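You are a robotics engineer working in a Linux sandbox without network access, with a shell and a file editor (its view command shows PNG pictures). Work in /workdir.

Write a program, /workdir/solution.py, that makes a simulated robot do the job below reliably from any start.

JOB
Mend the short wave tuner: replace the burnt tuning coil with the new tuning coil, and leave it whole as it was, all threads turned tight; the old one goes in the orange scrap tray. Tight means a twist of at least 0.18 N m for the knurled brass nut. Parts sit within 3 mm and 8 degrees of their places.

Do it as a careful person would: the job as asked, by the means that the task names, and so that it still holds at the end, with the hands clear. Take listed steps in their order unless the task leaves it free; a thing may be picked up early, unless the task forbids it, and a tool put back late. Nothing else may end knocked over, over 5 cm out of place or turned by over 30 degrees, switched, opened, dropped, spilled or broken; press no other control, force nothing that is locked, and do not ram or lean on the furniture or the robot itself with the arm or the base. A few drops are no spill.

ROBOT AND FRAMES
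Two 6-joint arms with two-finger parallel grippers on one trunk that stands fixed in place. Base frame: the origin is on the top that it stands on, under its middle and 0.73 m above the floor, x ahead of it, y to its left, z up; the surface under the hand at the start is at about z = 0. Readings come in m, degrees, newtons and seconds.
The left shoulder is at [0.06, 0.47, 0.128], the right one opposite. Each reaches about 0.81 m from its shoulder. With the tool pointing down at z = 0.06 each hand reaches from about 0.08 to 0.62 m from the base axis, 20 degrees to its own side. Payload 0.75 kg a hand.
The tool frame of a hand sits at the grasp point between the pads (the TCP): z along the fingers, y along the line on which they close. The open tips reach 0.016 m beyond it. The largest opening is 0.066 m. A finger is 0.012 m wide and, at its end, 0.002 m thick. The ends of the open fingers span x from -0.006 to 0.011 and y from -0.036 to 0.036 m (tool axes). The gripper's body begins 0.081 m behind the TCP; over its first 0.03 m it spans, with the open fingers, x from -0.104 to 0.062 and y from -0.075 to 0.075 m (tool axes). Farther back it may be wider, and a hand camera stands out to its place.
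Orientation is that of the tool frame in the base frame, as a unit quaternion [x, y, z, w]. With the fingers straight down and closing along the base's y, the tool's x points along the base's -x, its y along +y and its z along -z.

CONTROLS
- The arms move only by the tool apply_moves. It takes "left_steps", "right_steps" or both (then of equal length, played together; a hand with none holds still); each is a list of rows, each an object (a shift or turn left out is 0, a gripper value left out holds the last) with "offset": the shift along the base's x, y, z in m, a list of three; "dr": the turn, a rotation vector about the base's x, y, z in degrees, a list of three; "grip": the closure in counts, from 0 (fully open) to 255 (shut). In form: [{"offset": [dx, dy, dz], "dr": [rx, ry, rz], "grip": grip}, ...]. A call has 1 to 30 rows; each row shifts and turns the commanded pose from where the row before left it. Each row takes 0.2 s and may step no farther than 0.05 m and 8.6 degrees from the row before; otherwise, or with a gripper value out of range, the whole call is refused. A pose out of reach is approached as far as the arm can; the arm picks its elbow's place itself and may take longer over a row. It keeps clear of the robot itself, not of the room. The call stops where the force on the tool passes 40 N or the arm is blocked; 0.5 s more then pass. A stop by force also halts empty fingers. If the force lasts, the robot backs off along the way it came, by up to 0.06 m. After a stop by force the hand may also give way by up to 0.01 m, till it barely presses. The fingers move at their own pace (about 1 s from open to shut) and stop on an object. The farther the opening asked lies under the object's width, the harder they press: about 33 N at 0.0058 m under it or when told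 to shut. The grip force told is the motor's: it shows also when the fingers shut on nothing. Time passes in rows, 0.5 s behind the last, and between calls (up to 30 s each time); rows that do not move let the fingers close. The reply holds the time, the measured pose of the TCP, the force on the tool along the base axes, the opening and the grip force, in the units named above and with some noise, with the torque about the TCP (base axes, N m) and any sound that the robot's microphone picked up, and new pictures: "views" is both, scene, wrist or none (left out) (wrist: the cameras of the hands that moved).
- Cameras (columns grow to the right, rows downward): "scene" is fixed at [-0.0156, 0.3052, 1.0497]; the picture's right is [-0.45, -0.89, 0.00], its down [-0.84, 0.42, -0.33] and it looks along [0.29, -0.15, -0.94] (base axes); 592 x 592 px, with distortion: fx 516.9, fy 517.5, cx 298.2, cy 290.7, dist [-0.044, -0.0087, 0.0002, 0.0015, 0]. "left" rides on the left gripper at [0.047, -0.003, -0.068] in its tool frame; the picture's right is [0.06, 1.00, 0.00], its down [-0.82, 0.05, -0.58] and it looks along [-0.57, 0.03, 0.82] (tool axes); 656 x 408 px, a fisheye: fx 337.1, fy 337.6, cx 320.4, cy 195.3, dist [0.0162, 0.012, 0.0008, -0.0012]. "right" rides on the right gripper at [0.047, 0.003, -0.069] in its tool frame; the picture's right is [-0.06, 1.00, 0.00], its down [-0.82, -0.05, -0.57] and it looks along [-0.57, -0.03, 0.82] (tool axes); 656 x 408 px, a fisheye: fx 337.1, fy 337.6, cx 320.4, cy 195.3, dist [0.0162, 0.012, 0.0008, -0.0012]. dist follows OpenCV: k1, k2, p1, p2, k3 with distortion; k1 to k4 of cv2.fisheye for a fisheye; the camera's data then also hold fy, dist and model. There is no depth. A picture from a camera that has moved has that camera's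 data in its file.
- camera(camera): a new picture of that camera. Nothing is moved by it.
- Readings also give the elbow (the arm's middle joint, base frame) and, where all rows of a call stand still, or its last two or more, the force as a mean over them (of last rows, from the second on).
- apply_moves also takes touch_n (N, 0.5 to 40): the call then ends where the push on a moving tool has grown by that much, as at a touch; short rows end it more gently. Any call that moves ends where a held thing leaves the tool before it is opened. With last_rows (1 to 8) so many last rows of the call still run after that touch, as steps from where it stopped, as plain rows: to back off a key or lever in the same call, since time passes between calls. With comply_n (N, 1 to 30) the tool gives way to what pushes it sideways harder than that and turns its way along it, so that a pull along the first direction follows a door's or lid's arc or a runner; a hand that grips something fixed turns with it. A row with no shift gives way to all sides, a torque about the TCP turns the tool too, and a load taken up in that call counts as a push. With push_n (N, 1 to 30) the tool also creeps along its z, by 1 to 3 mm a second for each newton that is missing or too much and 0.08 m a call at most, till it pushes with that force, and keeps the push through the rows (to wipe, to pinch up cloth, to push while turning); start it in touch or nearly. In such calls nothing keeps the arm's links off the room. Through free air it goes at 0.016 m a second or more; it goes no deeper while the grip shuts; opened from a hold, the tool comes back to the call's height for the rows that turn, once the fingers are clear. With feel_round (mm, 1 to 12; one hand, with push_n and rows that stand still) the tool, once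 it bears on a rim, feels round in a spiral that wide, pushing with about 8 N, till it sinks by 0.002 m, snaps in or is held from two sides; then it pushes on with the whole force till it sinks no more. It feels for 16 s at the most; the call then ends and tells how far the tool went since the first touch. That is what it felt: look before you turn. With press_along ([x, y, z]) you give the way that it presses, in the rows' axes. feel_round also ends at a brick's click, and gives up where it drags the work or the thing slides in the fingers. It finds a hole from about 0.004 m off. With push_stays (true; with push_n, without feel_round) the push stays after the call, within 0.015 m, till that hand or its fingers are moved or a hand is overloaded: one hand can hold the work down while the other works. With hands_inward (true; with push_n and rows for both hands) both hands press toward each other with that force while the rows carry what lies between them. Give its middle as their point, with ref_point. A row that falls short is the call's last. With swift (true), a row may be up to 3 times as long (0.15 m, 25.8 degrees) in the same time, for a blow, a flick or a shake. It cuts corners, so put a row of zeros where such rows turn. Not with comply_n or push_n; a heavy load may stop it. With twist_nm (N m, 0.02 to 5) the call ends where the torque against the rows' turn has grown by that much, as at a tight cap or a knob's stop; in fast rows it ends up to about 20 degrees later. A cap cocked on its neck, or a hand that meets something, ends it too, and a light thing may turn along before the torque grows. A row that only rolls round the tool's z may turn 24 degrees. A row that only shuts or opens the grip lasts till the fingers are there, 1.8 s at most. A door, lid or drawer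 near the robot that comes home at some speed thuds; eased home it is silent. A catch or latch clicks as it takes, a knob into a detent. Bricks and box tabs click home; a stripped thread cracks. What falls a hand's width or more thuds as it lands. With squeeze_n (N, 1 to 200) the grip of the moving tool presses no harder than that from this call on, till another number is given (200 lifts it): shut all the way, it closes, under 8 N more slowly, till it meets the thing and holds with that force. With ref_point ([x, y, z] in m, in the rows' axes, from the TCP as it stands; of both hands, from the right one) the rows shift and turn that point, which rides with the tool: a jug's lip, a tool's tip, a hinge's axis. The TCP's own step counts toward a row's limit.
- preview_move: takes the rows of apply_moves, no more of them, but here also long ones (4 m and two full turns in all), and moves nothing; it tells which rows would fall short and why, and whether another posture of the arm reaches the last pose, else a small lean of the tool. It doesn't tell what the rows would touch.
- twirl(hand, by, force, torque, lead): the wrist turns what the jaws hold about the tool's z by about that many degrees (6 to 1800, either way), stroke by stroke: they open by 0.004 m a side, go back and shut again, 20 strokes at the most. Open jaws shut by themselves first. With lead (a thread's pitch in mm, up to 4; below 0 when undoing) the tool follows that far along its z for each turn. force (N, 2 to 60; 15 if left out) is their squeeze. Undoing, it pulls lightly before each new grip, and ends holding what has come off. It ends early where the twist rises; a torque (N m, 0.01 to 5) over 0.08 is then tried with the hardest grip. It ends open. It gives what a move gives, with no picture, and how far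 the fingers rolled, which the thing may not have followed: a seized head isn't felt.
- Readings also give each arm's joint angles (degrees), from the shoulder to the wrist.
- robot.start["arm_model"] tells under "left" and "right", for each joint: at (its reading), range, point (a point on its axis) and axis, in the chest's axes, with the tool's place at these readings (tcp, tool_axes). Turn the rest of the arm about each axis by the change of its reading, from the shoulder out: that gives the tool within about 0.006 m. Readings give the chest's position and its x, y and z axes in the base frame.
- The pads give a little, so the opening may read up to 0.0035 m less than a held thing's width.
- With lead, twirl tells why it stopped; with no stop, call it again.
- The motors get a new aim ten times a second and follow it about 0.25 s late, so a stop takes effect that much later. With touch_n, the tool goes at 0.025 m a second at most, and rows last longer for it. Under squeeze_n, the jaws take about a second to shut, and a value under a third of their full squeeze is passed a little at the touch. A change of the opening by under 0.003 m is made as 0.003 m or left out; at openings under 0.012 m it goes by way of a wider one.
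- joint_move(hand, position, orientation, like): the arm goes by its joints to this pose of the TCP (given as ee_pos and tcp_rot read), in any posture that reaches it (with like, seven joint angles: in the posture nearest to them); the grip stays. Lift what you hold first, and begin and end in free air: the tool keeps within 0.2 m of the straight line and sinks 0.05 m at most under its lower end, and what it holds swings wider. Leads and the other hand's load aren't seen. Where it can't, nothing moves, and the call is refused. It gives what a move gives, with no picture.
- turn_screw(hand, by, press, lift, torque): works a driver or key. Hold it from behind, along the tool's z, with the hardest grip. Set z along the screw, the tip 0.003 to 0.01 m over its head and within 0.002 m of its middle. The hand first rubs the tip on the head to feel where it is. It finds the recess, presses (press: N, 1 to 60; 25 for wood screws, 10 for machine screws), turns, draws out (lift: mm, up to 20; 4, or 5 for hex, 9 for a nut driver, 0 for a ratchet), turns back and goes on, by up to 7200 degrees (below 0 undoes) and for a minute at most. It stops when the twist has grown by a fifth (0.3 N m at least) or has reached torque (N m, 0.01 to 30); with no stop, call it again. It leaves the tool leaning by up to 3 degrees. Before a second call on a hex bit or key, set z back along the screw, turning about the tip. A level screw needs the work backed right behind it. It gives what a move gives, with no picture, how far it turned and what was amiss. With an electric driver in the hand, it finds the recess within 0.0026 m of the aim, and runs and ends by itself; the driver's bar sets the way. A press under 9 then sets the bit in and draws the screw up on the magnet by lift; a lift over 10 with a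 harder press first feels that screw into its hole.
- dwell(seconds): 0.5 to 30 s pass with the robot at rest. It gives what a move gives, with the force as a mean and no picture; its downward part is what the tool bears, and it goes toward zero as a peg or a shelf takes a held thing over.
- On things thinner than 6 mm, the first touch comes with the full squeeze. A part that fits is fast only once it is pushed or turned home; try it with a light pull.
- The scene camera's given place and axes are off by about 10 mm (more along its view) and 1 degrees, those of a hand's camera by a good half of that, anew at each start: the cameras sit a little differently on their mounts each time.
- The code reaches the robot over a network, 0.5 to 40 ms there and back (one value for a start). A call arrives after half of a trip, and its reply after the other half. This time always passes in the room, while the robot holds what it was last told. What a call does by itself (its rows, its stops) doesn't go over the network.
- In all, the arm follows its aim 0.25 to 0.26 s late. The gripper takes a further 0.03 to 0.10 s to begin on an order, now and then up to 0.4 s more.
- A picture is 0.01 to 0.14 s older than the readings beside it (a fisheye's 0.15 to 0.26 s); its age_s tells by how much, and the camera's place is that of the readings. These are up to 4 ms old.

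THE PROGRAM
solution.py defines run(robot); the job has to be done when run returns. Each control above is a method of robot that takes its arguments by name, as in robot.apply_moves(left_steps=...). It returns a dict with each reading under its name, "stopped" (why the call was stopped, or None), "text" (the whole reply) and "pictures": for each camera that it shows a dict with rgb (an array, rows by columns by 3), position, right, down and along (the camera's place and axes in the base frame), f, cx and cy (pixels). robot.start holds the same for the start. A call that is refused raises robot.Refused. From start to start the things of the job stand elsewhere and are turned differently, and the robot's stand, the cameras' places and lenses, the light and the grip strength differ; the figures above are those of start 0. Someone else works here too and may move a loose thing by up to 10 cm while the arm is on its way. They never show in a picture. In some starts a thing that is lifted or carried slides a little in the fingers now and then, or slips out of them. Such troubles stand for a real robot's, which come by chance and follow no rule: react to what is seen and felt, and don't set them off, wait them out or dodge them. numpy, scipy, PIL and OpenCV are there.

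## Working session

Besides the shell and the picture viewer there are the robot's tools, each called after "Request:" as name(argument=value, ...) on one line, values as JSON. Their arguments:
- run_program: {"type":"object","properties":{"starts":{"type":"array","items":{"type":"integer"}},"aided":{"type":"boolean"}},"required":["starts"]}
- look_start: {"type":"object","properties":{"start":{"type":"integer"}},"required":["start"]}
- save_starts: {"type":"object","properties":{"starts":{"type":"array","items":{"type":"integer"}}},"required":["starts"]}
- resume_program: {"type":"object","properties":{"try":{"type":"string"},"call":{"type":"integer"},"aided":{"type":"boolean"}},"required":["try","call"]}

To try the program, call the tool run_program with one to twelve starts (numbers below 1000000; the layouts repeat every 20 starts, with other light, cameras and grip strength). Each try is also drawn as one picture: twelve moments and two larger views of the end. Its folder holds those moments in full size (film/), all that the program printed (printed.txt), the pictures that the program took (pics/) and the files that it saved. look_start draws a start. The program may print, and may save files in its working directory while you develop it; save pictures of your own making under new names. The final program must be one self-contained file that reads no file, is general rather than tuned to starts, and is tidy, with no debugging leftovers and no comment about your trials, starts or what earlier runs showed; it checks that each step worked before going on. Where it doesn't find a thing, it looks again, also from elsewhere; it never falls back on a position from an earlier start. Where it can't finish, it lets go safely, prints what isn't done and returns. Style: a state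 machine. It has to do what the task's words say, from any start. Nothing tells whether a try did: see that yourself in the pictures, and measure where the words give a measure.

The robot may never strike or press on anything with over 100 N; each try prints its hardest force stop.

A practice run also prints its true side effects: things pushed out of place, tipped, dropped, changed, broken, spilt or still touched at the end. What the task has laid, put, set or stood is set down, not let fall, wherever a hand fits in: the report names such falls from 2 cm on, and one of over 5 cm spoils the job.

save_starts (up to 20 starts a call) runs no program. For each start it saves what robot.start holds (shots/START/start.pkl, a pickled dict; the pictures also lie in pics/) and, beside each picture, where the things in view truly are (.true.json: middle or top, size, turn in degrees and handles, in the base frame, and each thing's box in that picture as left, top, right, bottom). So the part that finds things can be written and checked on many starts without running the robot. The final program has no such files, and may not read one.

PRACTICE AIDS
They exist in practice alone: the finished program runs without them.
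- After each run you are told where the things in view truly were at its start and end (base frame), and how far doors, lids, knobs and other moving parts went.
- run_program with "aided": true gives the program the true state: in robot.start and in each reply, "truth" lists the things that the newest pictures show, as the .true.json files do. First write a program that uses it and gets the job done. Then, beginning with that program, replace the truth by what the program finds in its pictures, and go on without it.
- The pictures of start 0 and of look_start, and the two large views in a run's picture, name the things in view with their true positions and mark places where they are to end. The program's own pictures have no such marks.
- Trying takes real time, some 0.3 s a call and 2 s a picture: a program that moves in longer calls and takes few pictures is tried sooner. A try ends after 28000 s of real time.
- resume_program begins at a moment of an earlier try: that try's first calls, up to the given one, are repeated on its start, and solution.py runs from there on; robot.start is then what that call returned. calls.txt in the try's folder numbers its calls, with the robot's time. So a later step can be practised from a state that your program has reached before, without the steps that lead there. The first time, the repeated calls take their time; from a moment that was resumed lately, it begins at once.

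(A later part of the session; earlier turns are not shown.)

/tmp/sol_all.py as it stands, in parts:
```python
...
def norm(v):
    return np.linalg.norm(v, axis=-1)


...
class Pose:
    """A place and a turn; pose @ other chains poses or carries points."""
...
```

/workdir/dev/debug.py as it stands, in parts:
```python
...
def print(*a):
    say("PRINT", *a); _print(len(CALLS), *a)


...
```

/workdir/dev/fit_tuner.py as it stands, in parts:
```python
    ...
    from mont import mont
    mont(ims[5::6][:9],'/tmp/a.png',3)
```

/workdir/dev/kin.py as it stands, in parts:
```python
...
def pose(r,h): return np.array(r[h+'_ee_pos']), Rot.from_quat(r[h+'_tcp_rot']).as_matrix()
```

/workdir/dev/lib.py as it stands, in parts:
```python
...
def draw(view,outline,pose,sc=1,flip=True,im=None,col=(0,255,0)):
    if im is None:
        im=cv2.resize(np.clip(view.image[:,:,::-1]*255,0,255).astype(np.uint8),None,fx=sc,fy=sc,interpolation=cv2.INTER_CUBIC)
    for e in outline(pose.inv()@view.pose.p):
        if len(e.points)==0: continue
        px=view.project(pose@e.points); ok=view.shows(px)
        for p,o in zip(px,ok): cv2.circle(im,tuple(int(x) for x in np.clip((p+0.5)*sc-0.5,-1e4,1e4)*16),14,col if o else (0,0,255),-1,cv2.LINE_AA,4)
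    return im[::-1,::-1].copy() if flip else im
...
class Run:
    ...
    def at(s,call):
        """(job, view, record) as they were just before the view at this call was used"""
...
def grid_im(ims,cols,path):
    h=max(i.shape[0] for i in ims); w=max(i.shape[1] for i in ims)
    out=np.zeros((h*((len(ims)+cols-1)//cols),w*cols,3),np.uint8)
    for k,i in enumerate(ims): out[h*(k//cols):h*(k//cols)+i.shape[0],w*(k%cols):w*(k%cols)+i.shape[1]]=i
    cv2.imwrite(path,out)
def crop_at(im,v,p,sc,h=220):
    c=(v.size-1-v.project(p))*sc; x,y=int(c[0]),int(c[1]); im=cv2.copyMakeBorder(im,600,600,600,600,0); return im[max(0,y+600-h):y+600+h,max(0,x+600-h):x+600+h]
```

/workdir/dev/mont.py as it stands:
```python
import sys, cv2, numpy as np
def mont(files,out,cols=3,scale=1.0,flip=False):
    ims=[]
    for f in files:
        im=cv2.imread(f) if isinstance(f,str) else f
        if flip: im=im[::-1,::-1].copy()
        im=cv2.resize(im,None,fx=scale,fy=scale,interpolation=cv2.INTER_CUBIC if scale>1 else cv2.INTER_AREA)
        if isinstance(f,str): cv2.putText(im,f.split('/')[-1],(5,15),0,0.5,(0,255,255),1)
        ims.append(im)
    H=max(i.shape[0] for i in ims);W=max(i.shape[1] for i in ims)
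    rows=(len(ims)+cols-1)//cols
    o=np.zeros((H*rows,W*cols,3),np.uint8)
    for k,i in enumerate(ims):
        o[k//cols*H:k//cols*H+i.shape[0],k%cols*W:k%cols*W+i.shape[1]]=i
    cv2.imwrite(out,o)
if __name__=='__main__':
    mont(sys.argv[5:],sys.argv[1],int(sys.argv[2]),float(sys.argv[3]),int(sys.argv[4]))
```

```bash
cd /workdir/dev; cat p8_hands.py
```

```text
# ---------------------------------------------------------------- handling

Plan = namedtuple("Plan", "arm grasp pose")
# Angles between the tool and a part's axis, the handiest first.
TILTS = np.array([0, 15, 25, 35, -55, 55, -48, 48, -62, 62, 90, 125, -125]) * DEG
# Where the mouth of a bore is tried, round the place at which the rod was seen.
TRIES = [np.zeros(3)] + [radius * level(angle * DEG) for radius, count in ((1.5 * MM, 6), (2.9 * MM, 10))
                         for angle in np.arange(count) * 360 / count]


def spins(pose):
    """The turns of a round part about its own axis at which it can be gripped."""
    angles = np.arange(0, 360, 15) if abs(pose.axis[2]) > 0.7 else (0, 180)
    return [pose @ upright(np.zeros(3), angle * DEG) for angle in angles]


def spun_like(pose, other):
    return Pose(pose.p, swing(other.axis, pose.axis) @ other.R)


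def opening(part):
    return min(OPENING, 2 * part.radius + 15 * MM)


def backed(tool, part):
    """The tool drawn back from a grip until the fingers are clear of the part."""
    return tool + Z * 0.015 * norm(tool.axis[:2]) - tool.axis * (0.026 if part is NUT else 0.045)


class Hands:
    """Looking for things, taking them, carrying them and putting them on the board or the rod."""

    def __init__(self, link):
        self.robot = Robot(link)
        self.bench = Bench(self.robot)
        self.resting = set()

    # ---- moving and looking

    def gap(self, arm):
        return clearance(arm, [arm.q], hand_spheres(arm), self.bench.solids())

    def travel(self, arm, pose, alone=True):
        other = self.robot.other(arm)
        if alone and not other.held:
            self.rest(other)
        self.resting.discard(arm)
        goal = arm.posture(pose)
        path = goal is not None and route(arm, goal, self.bench.solids(), other)
        if not path or not self.robot.follow(arm, path, 0.03 if arm.held else 0.04):
            raise Trouble(f"the {arm.name} hand did not get where it had to go")
        if not arm.knows_aim and self.gap(arm) > 0.04:
            self.robot.reset_aim(arm)

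    def rest(self, arm):
        if arm not in self.resting:
            self.travel(arm, pointing([0.28, 0.4 * arm.side, 0.2], -0.3 * arm.side), alone=False)
            self.resting.add(arm)

    def look(self, arm):
        view = self.bench.view(self.robot.picture(arm), arm)
        if arm.held:
            self.check_hold(arm)
            self.bench.see_hold(view)
        return view

    def check_hold(self, arm):
        if not arm.spans(arm.held.part):
            raise Trouble(f"the {arm.held.part.name} has left the fingers")

    def look_at(self, arm, point, away, swung=0.0, lean=0.0):
        """A view of `point`, under the fingertips and `away` from the camera; None if out of reach."""
        spot = Pose(-arm.mount.p - away * (turn(-Y * 19 * DEG) @ Z))
        for more, less in product((0, 12, 24, 36), (1, 0.5)):
            pose = pointing(point, heading(point - arm.shoulder) + swung * less, lean + more * DEG) @ spot
            if strain_of(arm, [pose], OPENING, self.bench.solids()) < 1:
                self.travel(arm, pose)
                if arm.width < OPENING - 4 * MM:
                    self.robot.grip(arm, OPENING)
                view = self.look(arm)
                self.bench.see_board(view)
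                return view
        return None

    def views_of(self, known, away):
        """Views of the place where a thing was, then of all parts of the board, the nearest first."""
        middle = np.array([0.35, 0, 0]) if known is None else known
        sweep = sorted((np.array([x, y, 0.02]) for x in (0.22, 0.34, 0.46) for y in (-0.38, -0.13, 0.13, 0.38)),
                       key=lambda point: norm(point - middle))
        near = [] if known is None else [(known, away, 0.0), (known, away + 0.06, 45 * DEG)]
        for point, away, swung in near + [(point, 0.3, 0.0) for point in sweep]:
            for arm in sorted(self.robot.arms, key=lambda arm: norm(point - arm.shoulder)):
                view = None if arm.held else self.look_at(arm, point, away, swung)
                if view:
                    yield view
                    break

    def find_tuner(self):
        known = self.bench.tuner @ np.array([0, 0.02, 0.08]) if self.bench.survey.knows_tuner else None
        for view in self.views_of(known, 0.22):
            if self.bench.see_tuner(view):
                return view
        raise Trouble("the tuner is nowhere to be seen")

    def find(self, thing, near=None):
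        bench = self.bench
        if thing in bench.on_rod and bench.see(self.find_tuner(), thing):
            return
        pose = bench.pose_of(thing)
        for view in self.views_of(near if pose is None else pose.p, 0.2):
            bench.refresh(view, without=thing)
            if bench.see(view, thing):
                return
        bench.forget(thing)
        raise Trouble(f"the {thing.name} is nowhere to be seen")

    # ---- planning

    def rise(self, part, pose):
        """How far a part has to be lifted from `pose` to be free."""
        on_rod = self.bench.is_on_rod(pose)
        return max(0.0, ROD_TOP + part.length + 15 * MM - pose.p[2]) if on_rod else 0.045

    def best_spin(self, arm, part, grasp, poses):
        """The least strain at which the arm can take or leave the part at one of the poses, and that pose."""
        solids, best = self.bench.solids(part), (np.inf, None)
        for rank, pose in enumerate(poses):
            for spun in spins(pose):
                tool = spun @ grasp
                strain = strain_of(arm, [tool, backed(tool, part), tool + Z * self.rise(part, pose)], opening(part), solids)
                best = min(best, (strain + rank / len(poses), spun), key=lambda pair: pair[0])
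            if best[0] < (rank + 1) / len(poses) + 0.5:
                break
        return best

    def plan(self, part, targets=None, tilts=TILTS, arms=None):
        """An arm and a grasp that suit the part where it is and at one of the targets; or None."""
        pose, best = self.bench.pose_of(part), (np.inf, None)
        beyonds = part.beyonds if abs(pose.axis[2]) < 0.7 else part.beyonds[:1]
        for rank, tilt in enumerate(tilts):
            for arm, beyond in product(arms or self.robot.arms, beyonds):
                grasp = part.grasp(tilt, beyond)
                strain, spun = self.best_spin(arm, part, grasp, [pose])
                strain += 0.1 * rank + (beyond - beyonds[0]) / (5 * MM)
                if targets is not None and strain < best[0]:
                    strain += self.best_spin(arm, part, grasp, targets)[0]
                best = min(best, (strain, Plan(arm, grasp, spun)), key=lambda pair: pair[0])
            if best[0] < 0.1 * rank + 1:
                break
        return best[1]

    def parking(self, part):
        spots = self.bench.free_spots(part)
        if part.pins:
            return [part.lying(spot, way) for spot in spots[:3] for way in np.arange(0, 360, 30) * DEG]
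        return [part.standing(spot) for spot in spots]

    # ---- taking and leaving

    def sight(self, arm, part, expected):
        """A close view of a part that should be at `expected`, and the pose that it shows."""
        view = self.look(arm)
        if part in self.bench.on_rod:
            self.bench.see_tuner(view)
        pose = self.bench.see(view, part)
        if pose is None or norm(pose.p - expected.p) > 10 * MM or pose.axis @ expected.axis < np.cos(12 * DEG):
            raise Trouble(f"the {part.name} is not where it was")
        return view, spun_like(Pose(pose.p) if part in self.bench.on_rod else pose, expected)

    def take(self, part, plan, alone=True):
        """Grips the part as planned; returns the last view of it from before."""
        if plan is None:
            raise Trouble(f"no hand can take the {part.name} where it is")
        robot, arm = self.robot, plan.arm
        self.travel(arm, backed(plan.pose @ plan.grasp, part), alone)
        if abs(arm.width - opening(part)) > 3 * MM:
            robot.grip(arm, opening(part))
        view, pose = self.sight(arm, part, plan.pose)
        robot.go(arm, pose @ plan.grasp + Z * 2 * MM, 0.012)
        self.close_on(arm, part, pose, plan.grasp)
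        return view, pose

    def close_on(self, arm, part, pose, grasp):
        self.robot.settle(arm, pose @ grasp, across=0.8 * MM, height=1.2 * MM, angle=1.5 * DEG, tries=7)
        if norm(arm.tool.p - pose @ grasp.p) > 3.5 * MM:
            raise Trouble(f"the fingers do not get round the {part.name}")
        self.robot.grip(arm, 0, part.squeeze)
        if not arm.spans(part):
            raise Trouble(f"the fingers missed the {part.name}")
        arm.held = Hold(part, grasp + Z * (pose.inv() @ arm.tool.p - grasp.p)[2])
        if part in self.bench.on_rod:
            self.bench.survey.loosen(1 * MM, 0.5 * DEG)
        self.bench.forget(part)

    def lift(self, arm):
        start = arm.tool
        rise = self.rise(arm.held.part, load_pose(arm))
        for _ in range(3):
            if rise < 7 * MM or self.robot.feel(arm, start.p[2] + 7 * MM - arm.tool.p[2]):
                break
            self.check_hold(arm)
            self.robot.exert(arm, np.zeros(3), rows=2)
        else:
            raise Trouble(f"the {arm.held.part.name} does not come free")
        self.robot.go(arm, start + Z * rise, 0.012, free=False)
        return self.look(arm)

    def release(self, arm):
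        part, pose = arm.held.part, load_pose(arm)
        self.robot.exert(arm, np.zeros(3), rows=2)
        self.robot.grip(arm, opening(part))
        arm.held = None
        self.bench.note(part, pose)
        if part in self.bench.on_rod:
            self.bench.survey.loosen(1 * MM, 0.5 * DEG)

    def let_go(self, arm):
        part = arm.held.part
        self.release(arm)
        self.robot.go(arm, backed(arm.tool, part), 0.015, free=False)

    def spin_for(self, arm, targets):
        part, grasp = arm.held
        for spare in (0, 5 * MM):
            _, pose = self.best_spin(arm, part, grasp, [target + Z * spare for target in targets])
            if pose is not None:
                return pose - Z * spare
        raise Trouble(f"the {arm.name} hand cannot put the {part.name} down as it holds it")

    def lower(self, arm, pose):
        """Lowers the held part until it rests at about `pose`; tells how much higher it stays."""
        if load_pose(arm).p[2] > pose.p[2] + 6 * MM:
            self.robot.go(arm, pose @ arm.held.grasp + Z * 4 * MM, 0.01, free=False)
        self.robot.feel(arm, min(pose.p[2] - load_pose(arm).p[2], 0) - 6 * MM)
        return load_pose(arm).p[2] - pose.p[2]

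    def set_down(self, arm, targets):
        """Sets the held part down at one of the poses that `targets()` gives, looking once more from above."""
        for _ in range(4):
            pose = self.spin_for(arm, targets())
            self.travel(arm, pose @ arm.held.grasp + Z * 0.045)
            self.bench.refresh(self.look(arm))
            target = min(targets(), key=lambda target: norm(target.p - pose.p), default=None)
            if target and norm(target.p - pose.p) < 8 * MM and (load_pose(arm).axis @ pose.axis) > np.cos(8 * DEG):
                if self.lower(arm, spun_like(target, pose)) > 12 * MM:
                    raise Trouble(f"something is in the way of the {arm.held.part.name}")
                return self.let_go(arm)
        raise Trouble(f"the place for the {arm.held.part.name} does not stay put")

    def park(self, arm):
        part = arm.held.part
        self.set_down(arm, lambda: self.parking(part))

    def look_past_load(self, arm, tool, view):
        """Sights the rod from as near the pose `tool` as the held part and the fingers allow."""
        tuner, solids = self.bench.tuner, self.bench.solids()
        rod = tuner @ np.vstack([ring(6 * MM, z, None, 6).points for z in (ROD_TOP, ROD_TOP - 10 * MM)])
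        case = tuner @ np.vstack([edges.points for edges in TUNER.outline(tuner.inv() @ (tool @ arm.mount.p))])
        for shift in sorted(grid(X * 0.012, Y * 0.012, 9), key=norm):
            seen_from = view.tool @ (tool + shift).inv()
            if (view.shows(view.project(seen_from @ rod)).all() and view.shows(view.project(seen_from @ case)).sum() > 25
                    and strain_of(arm, [tool + shift], arm.width, solids) < np.inf):
                self.travel(arm, tool + shift)
                if self.bench.see_tuner(self.look(arm)):
                    return
                break
        raise Trouble("the rod is not to be seen past the held part")

    def slip_on(self, arm, view):
        """Lowers the held part over the rod as far as it goes by itself."""
        robot, bench, part = self.robot, self.bench, arm.held.part
        spun = self.spin_for(arm, [bench.tuner + Z * part.loose])
        above = Z * self.rise(part, spun)
        self.look_past_load(arm, spun @ arm.held.grasp + above, view)
        if norm((bench.tuner.p - spun.p)[:2]) > 15 * MM:
            raise Trouble("the tuner has moved")
        loose = Pose(bench.tuner.p + Z * part.loose, spun.R)
        robot.go(arm, loose @ arm.held.grasp + above, 0.012)
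        entry = loose + Z * (ROD_TOP + part.mouth - part.loose)
        for count, offset in enumerate(TRIES):
            if count % 3 == 0:
                robot.go(arm, entry @ arm.held.grasp + offset + Z * 4 * MM, 0.012, free=False)
                self.look(arm)
            goal, mouth = entry @ arm.held.grasp + offset, arm.held.grasp.inv() @ (-Z * part.mouth)
            robot.go(arm, goal + Z * 2.5 * MM, 0.006, free=False)
            robot.settle(arm, goal + Z * 2.5 * MM, across=0.35 * MM, height=1.3 * MM, angle=0.8 * DEG, point=mouth, tries=6)
            robot.feel(arm, ROD_TOP - 5 * MM - (arm.tool @ mouth)[2], mouth)
            self.check_hold(arm)
            if (arm.tool @ mouth)[2] < ROD_TOP - 3 * MM:
                return self.lower(arm, loose + offset / 2)
        raise Trouble(f"the {part.name} does not go over the rod")
```

```bash
cd /workdir/dev; cat p9_job.py; cat lib.py L debug.py
```

```text
# ---------------------------------------------------------------- the job

STROKE_END = 145 * DEG
HOLD_SPOT, FINGERTIP = np.array([0, -0.039, DECK]), np.array([0.004, 0, 0.017])
# Twists on the nut beyond the wrist's own friction, in N m: aimed at, and accepted if the pads slip first.
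AIMED_TWIST, LEAST_TWIST = 0.28, 0.23
SEAT_STIFFNESS = 0.03 / DEG


class Job(Hands):
    """The state machine: each state looks, acts and returns the next state."""

    def __init__(self, link):
        super().__init__(link)
        self.plugged = BURNT
        self.turns = 0.0
        self.twists = []
        self.interrupted, self.dropped_at = None, None

    def run(self):
        state, troubles, in_a_row = self.survey, 0, 0
        for _ in range(150):
            try:
                state, in_a_row = state(), 0
            except (Trouble, self.robot.link.Refused) as trouble:
                print(f"Trouble in {state.__doc__}: {trouble}")
                troubles, in_a_row = troubles + 1, in_a_row + 1
                if state != self.recover:
                    self.interrupted = state
                state = self.recover
            if state is None:
                return print("The tuner is mended.")
            if troubles > 20 or in_a_row > 4:
                break
        self.give_up(self.interrupted if state == self.recover else state)

    def give_up(self, state):
        for arm in self.robot.arms:
            for action in (self.free_hand, self.put_down_here, self.rest):
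                try:
                    action(arm)
                except (Trouble, self.robot.link.Refused) as trouble:
                    print(f"Trouble in leaving off: {trouble}")
        print(f"Not done: {state.__doc__}, and the steps after it.")

    def put_down_here(self, arm):
        """Lowers what the hand holds, as it hangs, on to whatever is below."""
        if arm.held:
            for _ in range(8):
                self.robot.go(arm, arm.tool - Z * max(0, self.gap(arm) - 8 * MM), 0.012)
            self.robot.feel(arm, -0.02)
            self.let_go(arm)

    def free_hand(self, arm):
        """Puts down what the hand still holds, and draws it back from whatever it is near."""
        robot, bench = self.robot, self.bench
        if arm.held and not arm.spans(arm.held.part):
            self.dropped_at, arm.held = arm.tool.p * [1, 1, 0] + Z * 0.03, None
        if arm.held:
            part, pose = arm.held.part, load_pose(arm)
            if bench.is_on_rod(pose) and pose.p[2] < ROD_TOP + part.mouth - 3 * MM:
                self.lower(arm, Pose([*pose.p[:2], min(pose.p[2], part.loose)], pose.R))
                self.let_go(arm)
            else:
                if self.gap(arm) < 12 * MM:
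                    self.lift(arm)
                self.park(arm)
        elif self.gap(arm) < 12 * MM:
            if arm.width > 3 * MM:
                robot.grip(arm, arm.width + 12 * MM)
            robot.go(arm, backed(arm.tool, CAN), 0.015, free=False)

    def recover(self):
        """getting the hands free and finding what is lost"""
        self.bench.survey.loosen()
        self.resting.clear()
        for arm in sorted(self.robot.arms, key=lambda arm: not arm.held):
            self.free_hand(arm)
        if self.interrupted != self.survey:
            for part in (CAN, NUT, BURNT, NEW):
                if self.bench.pose_of(part) is None:
                    self.find(part, self.dropped_at)
        return self.interrupted

    def survey(self):
        """finding the tuner, the tray and the new coil"""
        bench = self.bench
        for arm in self.robot.arms:
            view = bench.view(self.robot.link.start["pictures"][arm.name], arm)
            bench.survey.see_fingers(view)
            bench.see_board(view)
            bench.see_tuner(view)
        if not bench.survey.knows_tuner:
            self.find_tuner()
        bench.board[:] = [[np.inf], [-np.inf]]
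        for arm in self.robot.arms:
            for swung, lean, away in ((0, 10, 0.25), (35, 15, 0.17), (-35, 30, 0.17)):
                view = self.look_at(arm, bench.tuner @ np.array([0, 0.01, 0.09]), away, swung * DEG, lean * DEG)
                if view and not bench.see_tuner(view):
                    raise Trouble("the tuner is not where it was")
        for thing, side in ((TRAY, -0.24), (NEW, 0.26)):
            for view in self.views_of(bench.tuner @ (Y * side), 0.27):
                bench.see(view, STAND)
                if bench.see(view, thing):
                    break
            else:
                raise Trouble(f"the {thing.name} is nowhere to be seen")
        return self.take_off_nut

    def grip_nut(self):
        plan = self.plan(NUT, tilts=[0])
        self.take(NUT, plan)
        return plan.arm

    def regrip_nut(self, arm, way):
        """Lets go of the nut, rolls back to where a stroke in direction `way` begins, and grips again."""
        robot, grasp = self.robot, NUT.grasp(0.0, NUT.beyonds[0])
        place = load_pose(arm).p
        self.release(arm)
        robot.roll(arm, -way * STROKE_END - arm.rolled)
        _, nut = self.sight(arm, NUT, Pose(place, (arm.tool @ grasp.inv()).R))
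        self.close_on(arm, NUT, nut, grasp)
        return nut.p[2]

    def take_off_nut(self):
        """taking off the nut"""
        robot = self.robot
        self.find(NUT)
        if NUT not in self.bench.on_rod:
            return self.take_off_can
        arm = self.grip_nut()
        for _ in range(14):
            height = self.regrip_nut(arm, -1)
            robot.roll(arm, -STROKE_END - arm.rolled, 14 * DEG)
            self.check_hold(arm)
            if height > NUT.loose - 2.5 * MM and robot.feel(arm, 5 * MM):
                self.lift(arm)
                self.park(arm)
                return self.take_off_nut
        raise Trouble("the nut does not come off")

    def take_off_can(self):
        """taking off the can"""
        self.find(CAN)
        if CAN not in self.bench.on_rod:
            return self.unplug_burnt_coil
        self.put_aside(CAN)
        return self.take_off_can

    def put_aside(self, part):
        plan = self.plan(part, self.parking(part))
        self.take(part, plan)
        self.lift(plan.arm)
        self.park(plan.arm)

    def plan_unplugging(self):
        """A hand and its pose for holding the tuner down, and a plan for the other hand to pull."""
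        bench, best = self.bench, (np.inf, None)
        spot, coil = bench.tuner @ HOLD_SPOT, bench.pose_of(BURNT)
        for holder in self.robot.arms:
            puller, holds, pulls = self.robot.other(holder), [], []
            for swung, lean, roll in product((-30, -15, 0, 15, 30), (35, 45), (-160, 0, 160)):
                pose = (pointing(spot, heading(spot - holder.shoulder) + swung * DEG, lean * DEG)
                        @ Pose(R=turn(Z * roll * DEG)) @ Pose(-FINGERTIP))
                strain = strain_of(holder, [pose + Z * 5 * MM, backed(pose, BURNT)], 0, bench.solids())
                if strain < np.inf:
                    holds.append((strain + (lean - 35) / 20, pose, hand_cloud(holder, [pose], 0)))
            for tilt, spun in product((20, 28, 36), spins(coil)):
                grasp = BURNT.grasp(tilt * DEG, BURNT.beyonds[0])
                tools = [spun @ grasp, backed(spun @ grasp, BURNT), spun @ grasp + Z * 0.045]
                strain = strain_of(puller, tools, opening(BURNT), bench.solids(BURNT))
                if strain < np.inf:
                    pulls.append((strain + tilt / 40, Plan(puller, grasp, spun), hand_cloud(puller, tools, opening(BURNT))))
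            for hold, pull in product(holds, pulls):
                gap = cloud_gap(hold[2], pull[2])
                strain = hold[0] + pull[0] + (max(0, 30 * MM - gap) / (10 * MM)) ** 2 if gap > 8 * MM else np.inf
                best = min(best, (strain, (holder, hold[1], pull[1])), key=lambda pair: pair[0])
        if best[1] is None:
            raise Trouble("the two hands have no room at the tuner")
        return best[1]

    def hold_tuner_down(self, arm, pose):
        robot = self.robot
        self.travel(arm, backed(pose, BURNT))
        robot.grip(arm, 0, 30)
        robot.go(arm, pose + Z * 5 * MM, 0.012)
        robot.settle(arm, pose + Z * 4 * MM, across=1 * MM, height=2 * MM, tries=3)
        if robot.feel(arm, -12 * MM, FINGERTIP) or not robot.exert(arm, -Z * 21, FINGERTIP, rows=8):
            raise Trouble("the hand does not come to rest on the tuner")
        self.bench.survey.loosen(1 * MM, 0.5 * DEG)

    def unplug_burnt_coil(self):
        """pulling the burnt coil out of its socket"""
        robot = self.robot
        if self.plugged is not BURNT:
            return self.scrap_burnt_coil
        self.find(BURNT)
        holder, pose, plan = self.plan_unplugging()
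        self.hold_tuner_down(holder, pose)
        self.take(BURNT, plan, alone=False)
        arm, start, holding = plan.arm, plan.arm.tool, holder.tool
        inward = unit((arm.shoulder - start.p) * [1, 1, 0])
        for force in range(4, 42, 2):
            pulled = robot.exert(arm, force * (Z + 0.15 * inward), rows=2)
            self.check_hold(arm)
            if "pop" in robot.heard or arm.tool.p[2] - start.p[2] > 5 * MM + 3 * max(0, holder.tool.p[2] - holding.p[2]):
                self.plugged = None
            if self.plugged is None or not pulled or holder.tool.p[2] > holding.p[2] + 3 * MM:
                break
        if arm.tool.p[2] > start.p[2] + 14 * MM:
            robot.go(arm, start + Z * 10 * MM, 0.006, free=False)
        self.let_go(arm)
        robot.go(holder, backed(holder.tool, BURNT), 0.01, free=False)
        self.bench.survey.loosen()
        if self.plugged:
            raise Trouble("the burnt coil does not come out")
        return self.scrap_burnt_coil

    def scrap_places(self):
        tray = self.bench.places[TRAY]
        return [BURNT.lying(tray.p * [1, 1, 0] + Z * TRAY_FLOOR, heading(tray.R[:, 1]) + way * DEG)
                for way in (0, 180, 25, -25, 155, 205, 60, -60, 120, 240)]

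    def scrap_burnt_coil(self):
        """putting the burnt coil in the scrap tray"""
        self.find(BURNT)
        if self.bench.lies_on(BURNT, TRAY):
            return self.lay_on_new_coil
        self.find(TRAY)
        plan = self.plan(BURNT, self.scrap_places())
        if plan is None:
            self.put_aside(BURNT)
        else:
            self.take(BURNT, plan)
            self.lift(plan.arm)
            self.set_down(plan.arm, self.scrap_places)
        return self.scrap_burnt_coil

    def lay_on(self, part):
        """Tells whether a part is on the rod; if not, brings it there or to a handier place on the board."""
        self.find(part)
        if part in self.bench.on_rod:
            return True
        plan = self.plan(part, [self.bench.tuner + Z * part.loose])
        if plan is None:
            self.put_aside(part)
        else:
            self.take(part, plan)
            self.slip_on(plan.arm, self.lift(plan.arm))
            self.let_go(plan.arm)
        return False

    def lay_on_new_coil(self):
        """putting the new coil on the rod"""
        return self.plug_new_coil if self.lay_on(NEW) else self.lay_on_new_coil

    def align_pins(self, arm, view, coil):
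        """Turns the held coil until the stripe over its pins runs along the tuner, as the socket does."""
        for _ in range(4):
            stripe = stripe_heading(view, coil)
            if stripe is None:
                raise Trouble("the coil's stripe is not to be seen")
            miss = wrap(stripe - heading(self.bench.tuner.R[:, 1]), np.pi)
            if abs(miss) < 2 * DEG:
                return
            self.robot.roll(arm, miss, 10 * DEG)
            view, coil = self.look(arm), load_pose(arm)
            view.uncover()

    def plug_new_coil(self):
        """pressing the new coil into its socket"""
        robot = self.robot
        if self.plugged is NEW:
            return self.put_on_can
        if not self.lay_on(NEW):
            return self.plug_new_coil
        plan = self.plan(NEW, tilts=[0])
        view, coil = self.take(NEW, plan)
        arm = plan.arm
        self.align_pins(arm, view, coil)
        for wiggle in np.array([0, 3, -6, 9, -12, 16, -20]) * DEG:
            robot.roll(arm, wiggle, 3 * DEG)
            robot.feel(arm, -12 * MM)
            if load_pose(arm).p[2] < NEW.home + 4.5 * MM:
                break
        else:
            raise Trouble("the coil's pins do not find their holes")
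        for force in range(8, 42, 2):
            if not robot.exert(arm, -Z * force, rows=2) or "snap" in robot.heard:
                break
        if "snap" in robot.heard or not robot.feel(arm, 4 * MM):
            self.plugged = NEW
        self.let_go(arm)
        if self.plugged is not NEW:
            raise Trouble("the new coil does not hold in its socket")
        return self.put_on_can

    def put_on_can(self):
        """putting the can back"""
        return self.lay_on_nut if self.lay_on(CAN) else self.put_on_can

    def lay_on_nut(self):
        """putting the nut on the rod"""
        self.turns = 0.0
        return self.tighten_nut if self.lay_on(NUT) else self.lay_on_nut

    def screw_on(self, arm):
        """One stroke, in steps that shrink as the twist grows; returns the twist that the nut took twice."""
        robot, begun, place = self.robot, arm.rolled, arm.tool.p
        robot.exert(arm, -Z * 1)
        step, loaded, taken = 3 * DEG, 0.0, [0.0, 0.0]
        while (arm.rolled < STROKE_END and taken[-2] < AIMED_TWIST and loaded < 16 * DEG
               and norm((arm.tool.p - place)[:2]) < 5 * MM):
            robot.roll(arm, step)
            self.check_hold(arm)
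            self.twists.append(arm.twist)
            twist = arm.twist - min(np.median(self.twists), 0.13)
            taken, loaded = sorted(taken + [twist]), loaded + step * (twist > LEAST_TWIST)
            step = np.clip((AIMED_TWIST + 0.03 - twist) / SEAT_STIFFNESS, 1.5 * DEG, 9 * DEG)
        self.turns += (arm.rolled - begun) / (2 * np.pi)
        return taken[-2]

    def tighten_nut(self):
        """screwing the nut tight"""
        if NUT not in self.bench.on_rod:
            return self.lay_on_nut
        arm = self.grip_nut()
        for _ in range(14):
            self.regrip_nut(arm, 1)
            twist = self.screw_on(arm)
            if twist > LEAST_TWIST:
                print(f"The nut took {twist:.2f} N m after {self.turns:.1f} turns.")
                self.let_go(arm)
                return self.check_work
        self.lift(arm)
        raise Trouble("the nut does not get tight")

    def check_work(self):
        """checking the work"""
        bench = self.bench
        self.find(NUT)
        if not bench.is_home(NUT, 3 * MM if self.turns > 4.5 else 1.7 * MM):
            return self.take_off_nut
        for arm in self.robot.arms:
            self.rest(arm)
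        return None


def run(robot):
    Job(robot).run()
import glob,sys,pickle
sys.path.insert(0,'/workdir/dev')
src=''.join(open(f).read() for f in sorted(glob.glob('/workdir/dev/p[0-9]*.py')))
open('/tmp/sol_all.py','w').write(src)
exec(compile(src,'/tmp/sol_all.py','exec'))
from mont import mont
np.set_printoptions(precision=2,suppress=True,linewidth=200)
class Link:
    def __init__(s,start): s.start=start
def draw(view,outline,pose,sc=1,flip=True,im=None,col=(0,255,0)):
    if im is None:
        im=cv2.resize(np.clip(view.image[:,:,::-1]*255,0,255).astype(np.uint8),None,fx=sc,fy=sc,interpolation=cv2.INTER_CUBIC)
    for e in outline(pose.inv()@view.pose.p):
        if len(e.points)==0: continue
        px=view.project(pose@e.points); ok=view.shows(px)
        for p,o in zip(px,ok): cv2.circle(im,tuple(int(x) for x in np.clip((p+0.5)*sc-0.5,-1e4,1e4)*16),14,col if o else (0,0,255),-1,cv2.LINE_AA,4)
    return im[::-1,::-1].copy() if flip else im
def mmdeg(d): return np.r_[d[:3]*1e3,d[3:]/DEG]
def fit_dims(groups,model,P,prior=None,iters=6,doubt=None,verbose=True):
    """groups: list of (views,pose). Gauss-Newton over dims P and per-group poses."""
    P=P.copy(); poses=[g[1] for g in groups]; doubt=spread(5*MM,3*DEG) if doubt is None else doubt
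    for it in range(iters):
        reach=[7,7,4,4,3,3,3,3][it]
        n=len(P); H=np.zeros((n+6*len(groups),)*2); b=np.zeros(len(H)); res=[]
        for gi,(views,g0) in enumerate(groups):
            pose=poses[gi]
            for v in views:
                eye=pose.inv()@v.pose.p; E=model(P)(eye)
                dE=[model(P+1e-6*np.eye(n)[k])(eye) for k in range(n)]
                for ei,e in enumerate(E):
                    if len(e.points)==0 or any(len(d[ei].points)!=len(e.points) for d in dE): continue
                    seen=v.shows(v.project(pose@e.points))
                    if not seen.any(): continue
                    rows,off=measure(v,lambda _:[e],pose,reach,True)
                    m=off[np.arange(len(off)),np.abs(off).argmin(1)]; m=np.clip(m,-1e3,1e3)
                    J=np.zeros((len(m),len(H))); J[:,n+6*gi:n+6*gi+6]=rows
                    for k in range(n): J[:,k]=(rows[:,:3]*(((dE[k][ei].points-e.points)/1e-6)[seen]@pose.R.T)).sum(1)
                    w=1/(1+(m/max(0.8,reach/3))**2)**2/0.5**2
                    H+=J.T@(J*w[:,None]); b+=J.T@(w*m); res+=list(m)
            s=slice(n+6*gi,n+6*gi+6); Pi=np.linalg.inv(doubt); H[s,s]+=Pi; b[s]-=Pi@pose.change_from(g0)
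        pr=np.full(n,3*MM) if prior is None else prior
        H[:n,:n]+=np.diag(1/pr**2)
        d=np.linalg.solve(H,b); P+=d[:n]; poses=[p.moved(d[n+6*i:n+6*i+6]) for i,p in enumerate(poses)]
        res=np.array(res)
        if verbose: print(P*1e3,(np.abs(res)<1).mean().round(2),np.median(np.abs(res)).round(2))
    return P,poses
def rep(f,*pairs):
    s=open('/workdir/dev/'+f).read()
    for a,b in pairs:
        assert a in s,(f,a); s=s.replace(a,b)
    open('/workdir/dev/'+f,'w').write(s)

PARTS={p.name:p for p in (NUT,CAN,NEW,BURNT,TRAY,STAND,TUNER)}
class Run:
        s.d=pickle.load(open(f'/workdir/runs/{path}/views.pkl','rb')); s.views=s.d['views']; s.calls=s.d['calls']
    def at(s,call):
        """(job, view, record) as they were just before the view at this call was used"""
        v=min(s.views,key=lambda v:abs(v['call']-call))
        job=Job(Link(s.d['start'])); arm=getattr(job.robot,v['arm']); b=job.bench
        arm.q,arm.width,arm.errors=v['q'],v['width'],v['errors']
        b.survey.tuner=Pose(*v['tuner']); b.survey.knows_tuner=True
        b.on_rod={PARTS[n]:z for n,z in v['on_rod'].items()}; b.places={PARTS[n]:Pose(*x) for n,x in v['places'].items()}
        if v['held']: arm.held=Hold(PARTS[v['held'][0]],Pose(*v['held'][1:]))
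        return job,View(v['pic'],arm,v['gain']),v
def grid_im(ims,cols,path):
    h=max(i.shape[0] for i in ims); w=max(i.shape[1] for i in ims)
    out=np.zeros((h*((len(ims)+cols-1)//cols),w*cols,3),np.uint8)
    for k,i in enumerate(ims): out[h*(k//cols):h*(k//cols)+i.shape[0],w*(k%cols):w*(k%cols)+i.shape[1]]=i
    cv2.imwrite(path,out)
def crop_at(im,v,p,sc,h=220):
    c=(v.size-1-v.project(p))*sc; x,y=int(c[0]),int(c[1]); im=cv2.copyMakeBorder(im,600,600,600,600,0); return im[max(0,y+600-h):y+600+h,max(0,x+600-h):x+600+h]
#!/bin/bash
awk -v a=$2 -v b=$3 '$1>=a && $1<=b' /workdir/runs/$1/log.txt | grep -v "^ *[0-9]* view" | cut -c1-${4:-130}


# ======================= dev logging only =======================
import pickle, traceback, time
np.set_printoptions(precision=1, suppress=True, linewidth=200)
LOG, VIEWS, CALLS = [], [], []


def say(*a):
    LOG.append(f"{len(CALLS):4d} " + " ".join(str(x) for x in a))


def md(d):
    return np.r_[d[:3] * 1e3, d[3:] / DEG]


class Logged:
    def __init__(self, link):
        self.link, self.start, self.Refused = link, link.start, link.Refused
        self.truth = None

    def __getattr__(self, name):
        def call(**k):
            r = getattr(self.link, name)(**k)
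            CALLS.append((name, k, {x: y for x, y in r.items() if x not in ("pictures",)}))
            if name == "camera": self.truth = r.get("truth")
            extra = [l for l in r["text"].split("\n") if not l.startswith(("time_s", "left_", "right_", "chest", "left joints", "right joints", "truth", "head pan")) and name != "camera"]
            if extra: say("!!", extra)
            return r
        return call


def wrap_method(cls, name, after, before=None):
    orig = getattr(cls, name)
    def f(self, *a, **k):
        if before: before(self, *a, **k)
        r = orig(self, *a, **k)
        if after: after(self, r, *a, **k)
        return r
    f.__name__, f.__doc__ = orig.__name__, orig.__doc__
    setattr(cls, name, f)


FITS = []
_fit = fit
def fit(views, outline, *a, **k):
    f = _fit(views, outline, *a, **k); FITS.append(f); return f
_best = best_fit
def best_fit(*a, **k):
    f = _best(*a, **k); FITS.append(f); return f

TRUE = {NUT: "knurled brass nut", CAN: "screening can", NEW: "new tuning coil", BURNT: "burnt tuning coil", TRAY: "orange scrap tray", TUNER: "tuner case", STAND: ""}
JOB = []
def true_of(thing):
    for t in JOB[0].robot.link.truth or []:
        if t["name"] == TRUE[thing] and "centre" in t: return t
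def vs_truth(thing, pose):
    t = true_of(thing)
    if not t or pose is None: return ""
    c = pose @ (-Z * thing.length / 2) if isinstance(thing, Part) else pose @ np.array([0, 0.04 * (thing is TUNER), t["centre"][2]])
    return f"err {(c - t['centre']) * 1e3} tilt {np.arccos(np.clip(pose.axis[2], -1, 1)) / DEG:.0f}/{t['tilt']}"
_pl = plausible
def plausible(f): FITS.append(f); return _pl(f)
def lastfit():
    return f"{FITS[-1].found}/{FITS[-1].share:.2f}" if FITS else "-"
def on_view(self, v, pic, arm):
    VIEWS.append(dict(call=len(CALLS), arm=arm.name, pic=pic, q=arm.q, width=arm.width, errors=arm.errors, gain=v.gain, tuner=(self.tuner.p, self.tuner.R),
                      on_rod={p.name: z for p, z in self.on_rod.items()}, places={p.name: (x.p, x.R) for p, x in self.places.items()},
                      held=arm.held and (arm.held.part.name, arm.held.grasp.p, arm.held.grasp.R), truth=JOB[0].robot.link.truth))
    say("view", len(VIEWS) - 1, arm.name)
wrap_method(Bench, "view", on_view)
wrap_method(Bench, "see", lambda s, r, v, t, **k: say("  see", t.name, lastfit(), None if r is None else (r.p * 1e3), "rod" if t in s.on_rod else "", vs_truth(t, r)), lambda *a, **k: FITS.clear())
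PRE = {}
def pre_tuner(s, v): FITS.clear(); PRE["t"] = v.pose.inv() @ (s.tuner @ (Z * ROD_TOP))
wrap_method(Bench, "see_tuner", lambda s, r, v: say("  tuner", r, len(FITS), lastfit(), "rod moved in view", v.pose.R @ (v.pose.inv() @ (s.tuner @ (Z * ROD_TOP)) - PRE["t"]) * 1e3, vs_truth(TUNER, s.tuner)), pre_tuner)
def pre_hold(s, v): FITS.clear(); PRE["h"] = v.arm.held.grasp
wrap_method(Bench, "see_hold", lambda s, r, v: say("  hold", r, len(FITS), lastfit(), "change", md(v.arm.held.grasp.inv().change_from(PRE["h"].inv())), vs_truth(v.arm.held.part, load_pose(v.arm))), pre_hold)
def state_of(arm):
    o = f"{arm.name[0]} w {arm.width * 1e3:.1f} up {arm.upthrust:.1f} tw {arm.twist:.2f}"
    p = load_pose(arm) if arm.held else arm.tool
    return o + f" {'load' if arm.held else 'tool'} {(JOB[0].bench.tuner.inv() @ p).p * 1e3}"
wrap_method(Hands, "plan", lambda s, r, part, *a, **k: say("plan", part.name, r and (r.arm.name, round(np.arctan2(r.grasp.axis[0], -r.grasp.axis[2]) / DEG), r.arm.posture(r.pose @ r.grasp) / DEG)))
wrap_method(Hands, "close_on", lambda s, r, arm, *a: say("gripped", state_of(arm)))
wrap_method(Hands, "lower", lambda s, r, arm, *a: say("lowered", f"{r * 1e3:.1f}", state_of(arm)))
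wrap_method(Robot, "reset_aim", lambda s, r, arm: say("  reset aim", arm.slack / DEG))
wrap_method(Robot, "exert", lambda s, r, arm, force, *a, **k: say("  exert", force, state_of(arm)))
wrap_method(Robot, "roll", lambda s, r, arm, angle, *a, **k: say("  roll", round(angle / DEG, 1), state_of(arm)))
wrap_method(Robot, "feel", lambda s, r, arm, rise, *a, **k: say("  feel", round(rise * 1e3, 1), r, len(CALLS) - PRE["f"], state_of(arm)), lambda *a, **k: PRE.update(f=len(CALLS)))
wrap_method(Robot, "settle", lambda s, r, arm, *a, **k: say("  settle", r, len(CALLS) - PRE["s"], md(a[0].change_from(arm.tool))), lambda *a, **k: PRE.update(s=len(CALLS)))
for _n in [n for n, f in vars(Job).items() if callable(f) and f.__doc__ and f.__doc__[0].islower()]:
    wrap_method(Job, _n, None, lambda s, *a, n=_n: say("STATE", n))
_stripe = stripe_heading
def stripe_heading(v, p):
    r = _stripe(v, p); say("  stripe", r and round(r / DEG, 1)); return r
_print = print
def print(*a):
    say("PRINT", *a); _print(len(CALLS), *a)


def run(robot):
    job = Job(Logged(robot)); JOB.append(job)
    try:
        job.run()
    except Exception:
        print(traceback.format_exc()[-900:])
    finally:
        open("log.txt", "w").write("\n".join(LOG) + "\n")
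        pickle.dump(dict(start=robot.start, views=VIEWS, calls=CALLS), open("views.pkl", "wb"))
```

```bash
cd /workdir/dev; cat > t_a.py <<'EOF'
from lib import *
import sys
for name in ('022_start11','022_start8','022_start3','022_start4','022_start9'):
    r=Run(name); last=None
    print(name)
    for v in r.views:
        t=[t for t in (v['truth'] or []) if 'nut' in t['name']]
        if t and v['call']<700:
            c=np.array(t[0].get('centre',[0,0,0]))*1e3
            if last is None or norm(c-last)>0.5:
                if v['call']>100 and c[2]<40: print(v['call'],v['arm'],c,t[0].get('tilt'),t[0].get('size'), v['held'] and v['held'][0])
            last=c
EOF
python3 t_a.py; ./L 022_start11 130 220 150
```

```text
022_start11
145 right [241. -43.  17.] 0 [0.027, 0.027, 0.013] None
189 left [242. -43.  17.] 0 [0.027, 0.027, 0.013] None
209 right [243. -44.  10.] 0 [0.027, 0.027, 0.013] None
022_start8
154 left [239.  61.  17.] 0 [0.027, 0.027, 0.013] None
207 left [240.  61.  10.] 0 [0.027, 0.027, 0.013] None
228 left [240.  60.  10.] 0 [0.027, 0.027, 0.013] None
022_start3
152 right [239. -40.  17.] 0 [0.027, 0.027, 0.013] None
022_start4
142 left [241.  63.  17.] 0 [0.027, 0.027, 0.013] None
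217 left [241.  62.  17.] 0 [0.027, 0.027, 0.013] None
022_start9
147 right [240. -44.  17.] 0 [0.027, 0.027, 0.013] None
214 right [240. -45.  17.] 0 [0.027, 0.027, 0.013] None
683 right [239. -44.  17.] 0 [0.027, 0.027, 0.013] None
 131   hold True 3 44/0.85 change [ 0.5  0.   0.4  0.   1.2 -0. ] err [ 0.3 -1.9 -0. ] tilt 2/1
 134   hold True 3 50/0.96 change [ 0.  -0.  -0.1 -0.1  0.1  0. ] err [-0.1 -0.8  0.2] tilt 0/1
 138   feel -11.2 False 3 r w 23.7 up 6.0 tw 0.05 load [-104.2   -2.8   22.8]
 138 lowered -0.2 r w 23.7 up 6.0 tw 0.05 load [-104.2   -2.8   22.8]
 139   exert [0. 0. 0.] r w 23.7 up -0.4 tw -0.02 load [-104.2   -2.8   22.9]
 141 STATE take_off_nut
 145   see nut 58/0.81 [241.3 -43.4  23.2]  err [ 0.2 -0.5 -0.3] tilt 1/0
 145 STATE take_off_can
 148   tuner True 1 135/0.96 rod moved in view [ 0.5  0.4 -0.9] err [ 0.8 -1.6  0. ] tilt 0/0
 148   see can 78/0.61 [344.9 -42.2 128.8] rod err [-0.1 -2.3  0.8] tilt 0/0
 148 plan can ('right', 0, array([56.7, 33.7, 62.3,  0.4, 83.1, -0. ]))
 151   tuner True 1 102/0.78 rod moved in view [-0.2  0.2  0. ] err [ 0.7 -1.5  0. ] tilt 0/0
 151   see can 78/0.61 [345.1 -42.1 128.7] rod err [-0.1 -2.1  0.7] tilt 0/0
 152   settle True 0 [-0.2  0.7 -0.5 -0.1  0.1 -0.1]
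 153 gripped r w 52.5 up 6.5 tw -0.07 load [ -0.5  -1.5 128.7]
 157   feel 7.0 True 4 r w 52.5 up 0.3 tw 0.01 load [ -0.7  -1.  136.5]
 160   hold True 8 58/0.59 change [-1.1 -0.1 -0.4 -0.3 -0.   0. ] err [-0.2 -1.7  0.5] tilt 0/0
 163   hold True 3 77/0.79 change [ 0.2  0.1 -0.1  0.3 -0.3  0. ] err [-0.2 -2.7  1.3] tilt 0/0
 163   see scrap tray 39/0.64 [ 343.4 -283.3    0. ]  err [-1.6 -3.3  0. ] tilt 0/0
 163   see nut 13/0.18 None  
 167   feel -12.4 False 3 r w 52.5 up 5.7 tw 0.02 load [ 115.4 -100.1   83.4]
 167 lowered 1.4 r w 52.5 up 5.7 tw 0.02 load [ 115.4 -100.1   83.4]
 168   exert [0. 0. 0.] r w 52.5 up -1.0 tw 0.04 load [ 115.3 -100.1   83.6]
 170 STATE take_off_can
 173   see can 95/0.74 [ 459.9 -142.5   82.1]  err [-0.1 -2.3  0.1] tilt 0/0
 173 STATE unplug_burnt_coil
 176   tuner True 1 148/0.94 rod moved in view [-0.2 -0.   0.4] err [ 0.4 -1.6  0. ] tilt 0/0
 176   see burnt coil 80/0.83 [344.7 -42.3 117.4] rod err [-0.  -1.6 -0.6] tilt 1/0
 180   settle True 1 [ 0.1 -0.2 -1.5  0.5  0.4  0. ]
 184   feel -12.0 False 4 r w 0.0 up 5.7 tw -0.02 tool [  1.6 -50.3  72.6]
 185   exert [ -0.  -0. -21.] r w 0.0 up 26.1 tw -0.11 tool [  0.7 -50.3  72.5]
 189   tuner True 1 96/0.83 rod moved in view [-0.5 -1.2 -0.3] err [ 0.2 -2.4  0. ] tilt 0/0
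 189   see burnt coil 66/0.68 [344.8 -41.5 117.1] rod err [-0.2 -3.1 -0.9] tilt 3/0
 194   settle True 4 [-0.2  0.2 -0.1  0.2  0.2 -0. ]
 195 gripped l w 31.5 up -0.0 tw -0.04 load [ -0.1  -0.2 117.1]
 196   exert [-0.3  0.5  4. ] l w 31.5 up -1.1 tw -0.13 load [ -0.1  -0.2 117.2]
 197   exert [-0.4  0.8  6. ] l w 31.5 up -6.3 tw -0.17 load [ -0.   -0.1 117.3]
 198   exert [-0.6  1.   8. ] l w 31.5 up -9.7 tw -0.21 load [  0.1  -0.1 117.4]
 199   exert [-0.7  1.3 10. ] l w 31.5 up -15.5 tw -0.26 load [  0.4   0.  117.7]
 200 !! ['heard: pop']
 200   exert [-0.9  1.6 12. ] l w 31.5 up -6.2 tw -0.07 load [  0.6  -1.3 128.1]
 201   exert [0. 0. 0.] l w 31.5 up 0.1 tw 0.04 load [  0.8  -1.1 128.4]
 204 STATE scrap_burnt_coil
 209   tuner True 1 129/0.93 rod moved in view [ 0.3 -0.  -0.1] err [ 0.5 -1.4  0. ] tilt 0/0
 209   see burnt coil 81/0.84 [344.8 -43.  117.7] rod err [ 0.3 -1.4 -1.3] tilt 1/0
 212   see nut 57/0.79 [241.9 -44.8  23.7]  err [-1.1 -1.1  7.2] tilt 3/0
 212   see can 70/0.53 [ 459.5 -142.5   82.3]  err [-0.1 -2.6  0.3] tilt 1/0
 212   see scrap tray 84/0.98 [ 343.6 -283.5    0. ]  err [-1.4 -2.5  0. ] tilt 0/0
 212 plan burnt coil ('right', -55, array([ 75.3,  42.5,  65.7, -51.9,  90.6, -63.3]))
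 216   tuner True 1 104/0.71 rod moved in view [-0.  -0.8  0.8] err [ 0.7 -1.7  0. ] tilt 0/0
 216   see burnt coil 81/0.84 [345.  -42.5 118.7] rod err [ 1.1 -2.4 -0.3] tilt 3/0
 219   settle True 2 [-0.1  0.2  0.8 -0.1 -0.6  0.4]
 220 gripped r w 30.3 up 0.2 tw -0.05 load [ -0.1   0.1 118.6]
```

```bash
cd /workdir/dev; cat > t_a.py <<'EOF'
from lib import *
ims=[]
for name,calls in (('022_start11',None),):
    r=Run(name)
    for v in r.views:
        t=[t for t in (v['truth'] or []) if 'nut' in t['name']]
        if t and 140<v['call']<520:
            job,view,rec=r.at(v['call'])
            c=np.array(t[0]['centre'])
            print(v['call'],v['arm'],c*1e3,norm(view.pose.p-c).round(3), [ (x['name'],x.get('centre')) for x in v['truth'] if 'board' in x['name'] or 'mat' in x['name']])
            if norm(view.pose.p-c)<0.25:
                im=draw(view,lambda e:[],Pose(),sc=3)
                cr=crop_at(im,view,c,3,150).copy(); cv2.putText(cr,str(v['call']),(5,20),0,0.7,(0,0,255),2); ims.append(cr)
grid_im(ims[:12],4,'/tmp/a.png')
EOF
python3 t_a.py; sed -n 1,40p ../runs/022_start11/printed.txt | cut -c1-250
```

```text
145 right [241. -43.  17.] 0.209 [('tuner repair board', [0.365, 0.0, 0.01])]
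148 right [241. -43.  17.] 0.282 [('tuner repair board', [0.365, 0.0, 0.01])]
151 right [241. -43.  17.] 0.236 [('tuner repair board', [0.365, 0.0, 0.01])]
160 right [241. -43.  17.] 0.288 [('tuner repair board', [0.365, 0.0, 0.01])]
163 right [241. -43.  17.] 0.341 [('tuner repair board', [0.365, 0.0, 0.01])]
173 right [241. -43.  17.] 0.338 [('tuner repair board', [0.365, 0.0, 0.01])]
176 right [241. -43.  17.] 0.282 [('tuner repair board', [0.365, 0.0, 0.01])]
189 left [242. -43.  17.] 0.226 [('tuner repair board', [0.365, 0.0, 0.01])]
209 right [243. -44.  10.] 0.287 [('tuner repair board', [0.365, -0.001, 0.01])]
212 right [243. -44.  10.] 0.331 [('tuner repair board', [0.365, -0.001, 0.01])]
216 right [243. -44.  10.] 0.222 [('tuner repair board', [0.365, -0.001, 0.01])]
228 right [243. -44.  10.] 0.287 [('tuner repair board', [0.365, -0.001, 0.01])]
231 right [243. -44.  10.] 0.365 [('tuner repair board', [0.365, -0.001, 0.01])]
240 right [243. -44.  10.] 0.372 [('tuner repair board', [0.365, -0.001, 0.01])]
245 left [243. -44.  10.] 0.405 [('tuner repair board', [0.365, -0.001, 0.01])]
249 left [243. -44.  10.] 0.371 [('tuner repair board', [0.365, -0.001, 0.01])]
254 left [243. -44.  10.] 0.422 [('tuner repair board', [0.365, -0.001, 0.01])]
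258 left [243. -44.  10.] 0.442 []
268 left [243. -44.  10.] 0.427 [('tuner repair board', [0.365, -0.001, 0.01])]
271 left [243. -44.  10.] 0.225 [('tuner repair board', [0.365, -0.001, 0.01])]
281 left [243. -44.  10.] 0.333 [('tuner repair board', [0.365, -0.001, 0.01])]
285 left [243. -44.  10.] 0.309 [('tuner repair board', [0.365, -0.001, 0.01])]
290 left [243. -44.  10.] 0.333 [('tuner repair board', [0.365, -0.001, 0.01])]
294 left [243. -44.  10.] 0.309 [('tuner repair board', [0.365, -0.001, 0.01])]
299 left [243. -44.  10.] 0.332 [('tuner repair board', [0.365, -0.001, 0.01])]
303 left [243. -44.  10.] 0.308 [('tuner repair board', [0.365, -0.001, 0.01])]
313 left [243. -44.  10.] 0.293 [('tuner repair board', [0.365, -0.001, 0.01])]
316 left [243. -44.  10.] 0.282 [('tuner repair board', [0.365, -0.001, 0.01])]
320 left [243. -44.  10.] 0.257 [('tuner repair board', [0.365, -0.001, 0.01])]
342 right [243. -44.  10.] 0.289 [('tuner repair board', [0.365, -0.001, 0.01])]
345 right [243. -44.  10.] 0.289 [('tuner repair board', [0.365, -0.001, 0.01])]
349 right [243. -44.  10.] 0.239 [('tuner repair board', [0.365, -0.001, 0.01])]
355 right [243. -44.  10.] 0.186 [('tuner repair board', [0.365, -0.001, 0.01])]
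376 right [243. -44.  10.] 0.34 [('tuner repair board', [0.365, -0.001, 0.01])]
379 right [243. -44.  10.] 0.338 [('tuner repair board', [0.365, -0.001, 0.01])]
391 right [243. -44.  10.] 0.339 [('tuner repair board', [0.365, -0.001, 0.01])]
394 right [243. -44.  10.] 0.308 [('tuner repair board', [0.365, -0.001, 0.01])]
398 right [243. -44.  10.] 0.214 [('tuner repair board', [0.365, -0.001, 0.01])]
419 right [243. -44.  10.] 0.286 [('tuner repair board', [0.365, -0.001, 0.01])]
422 right [243. -44.  10.] 0.213 [('tuner repair board', [0.365, -0.001, 0.01])]
426 right [243. -44.  10.] 0.132 [('tuner repair board', [0.365, -0.001, 0.01])]
249 Trouble in putting the new coil on the rod: the new coil is not where it was
285 Trouble in putting the new coil on the rod: the new coil is not where it was
294 Trouble in putting the new coil on the rod: the new coil is not where it was
441 Trouble in putting the nut on the rod: the nut does not come free
451 Trouble in getting the hands free and finding what is lost: the nut does not come free
460 Trouble in getting the hands free and finding what is lost: the nut does not come free
472 Trouble in getting the hands free and finding what is lost: the nut does not come free
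483 Trouble in getting the hands free and finding what is lost: the nut does not come free
492 Trouble in leaving off: the nut does not come free
507 Not done: putting the nut on the rod, and the steps after it.
```

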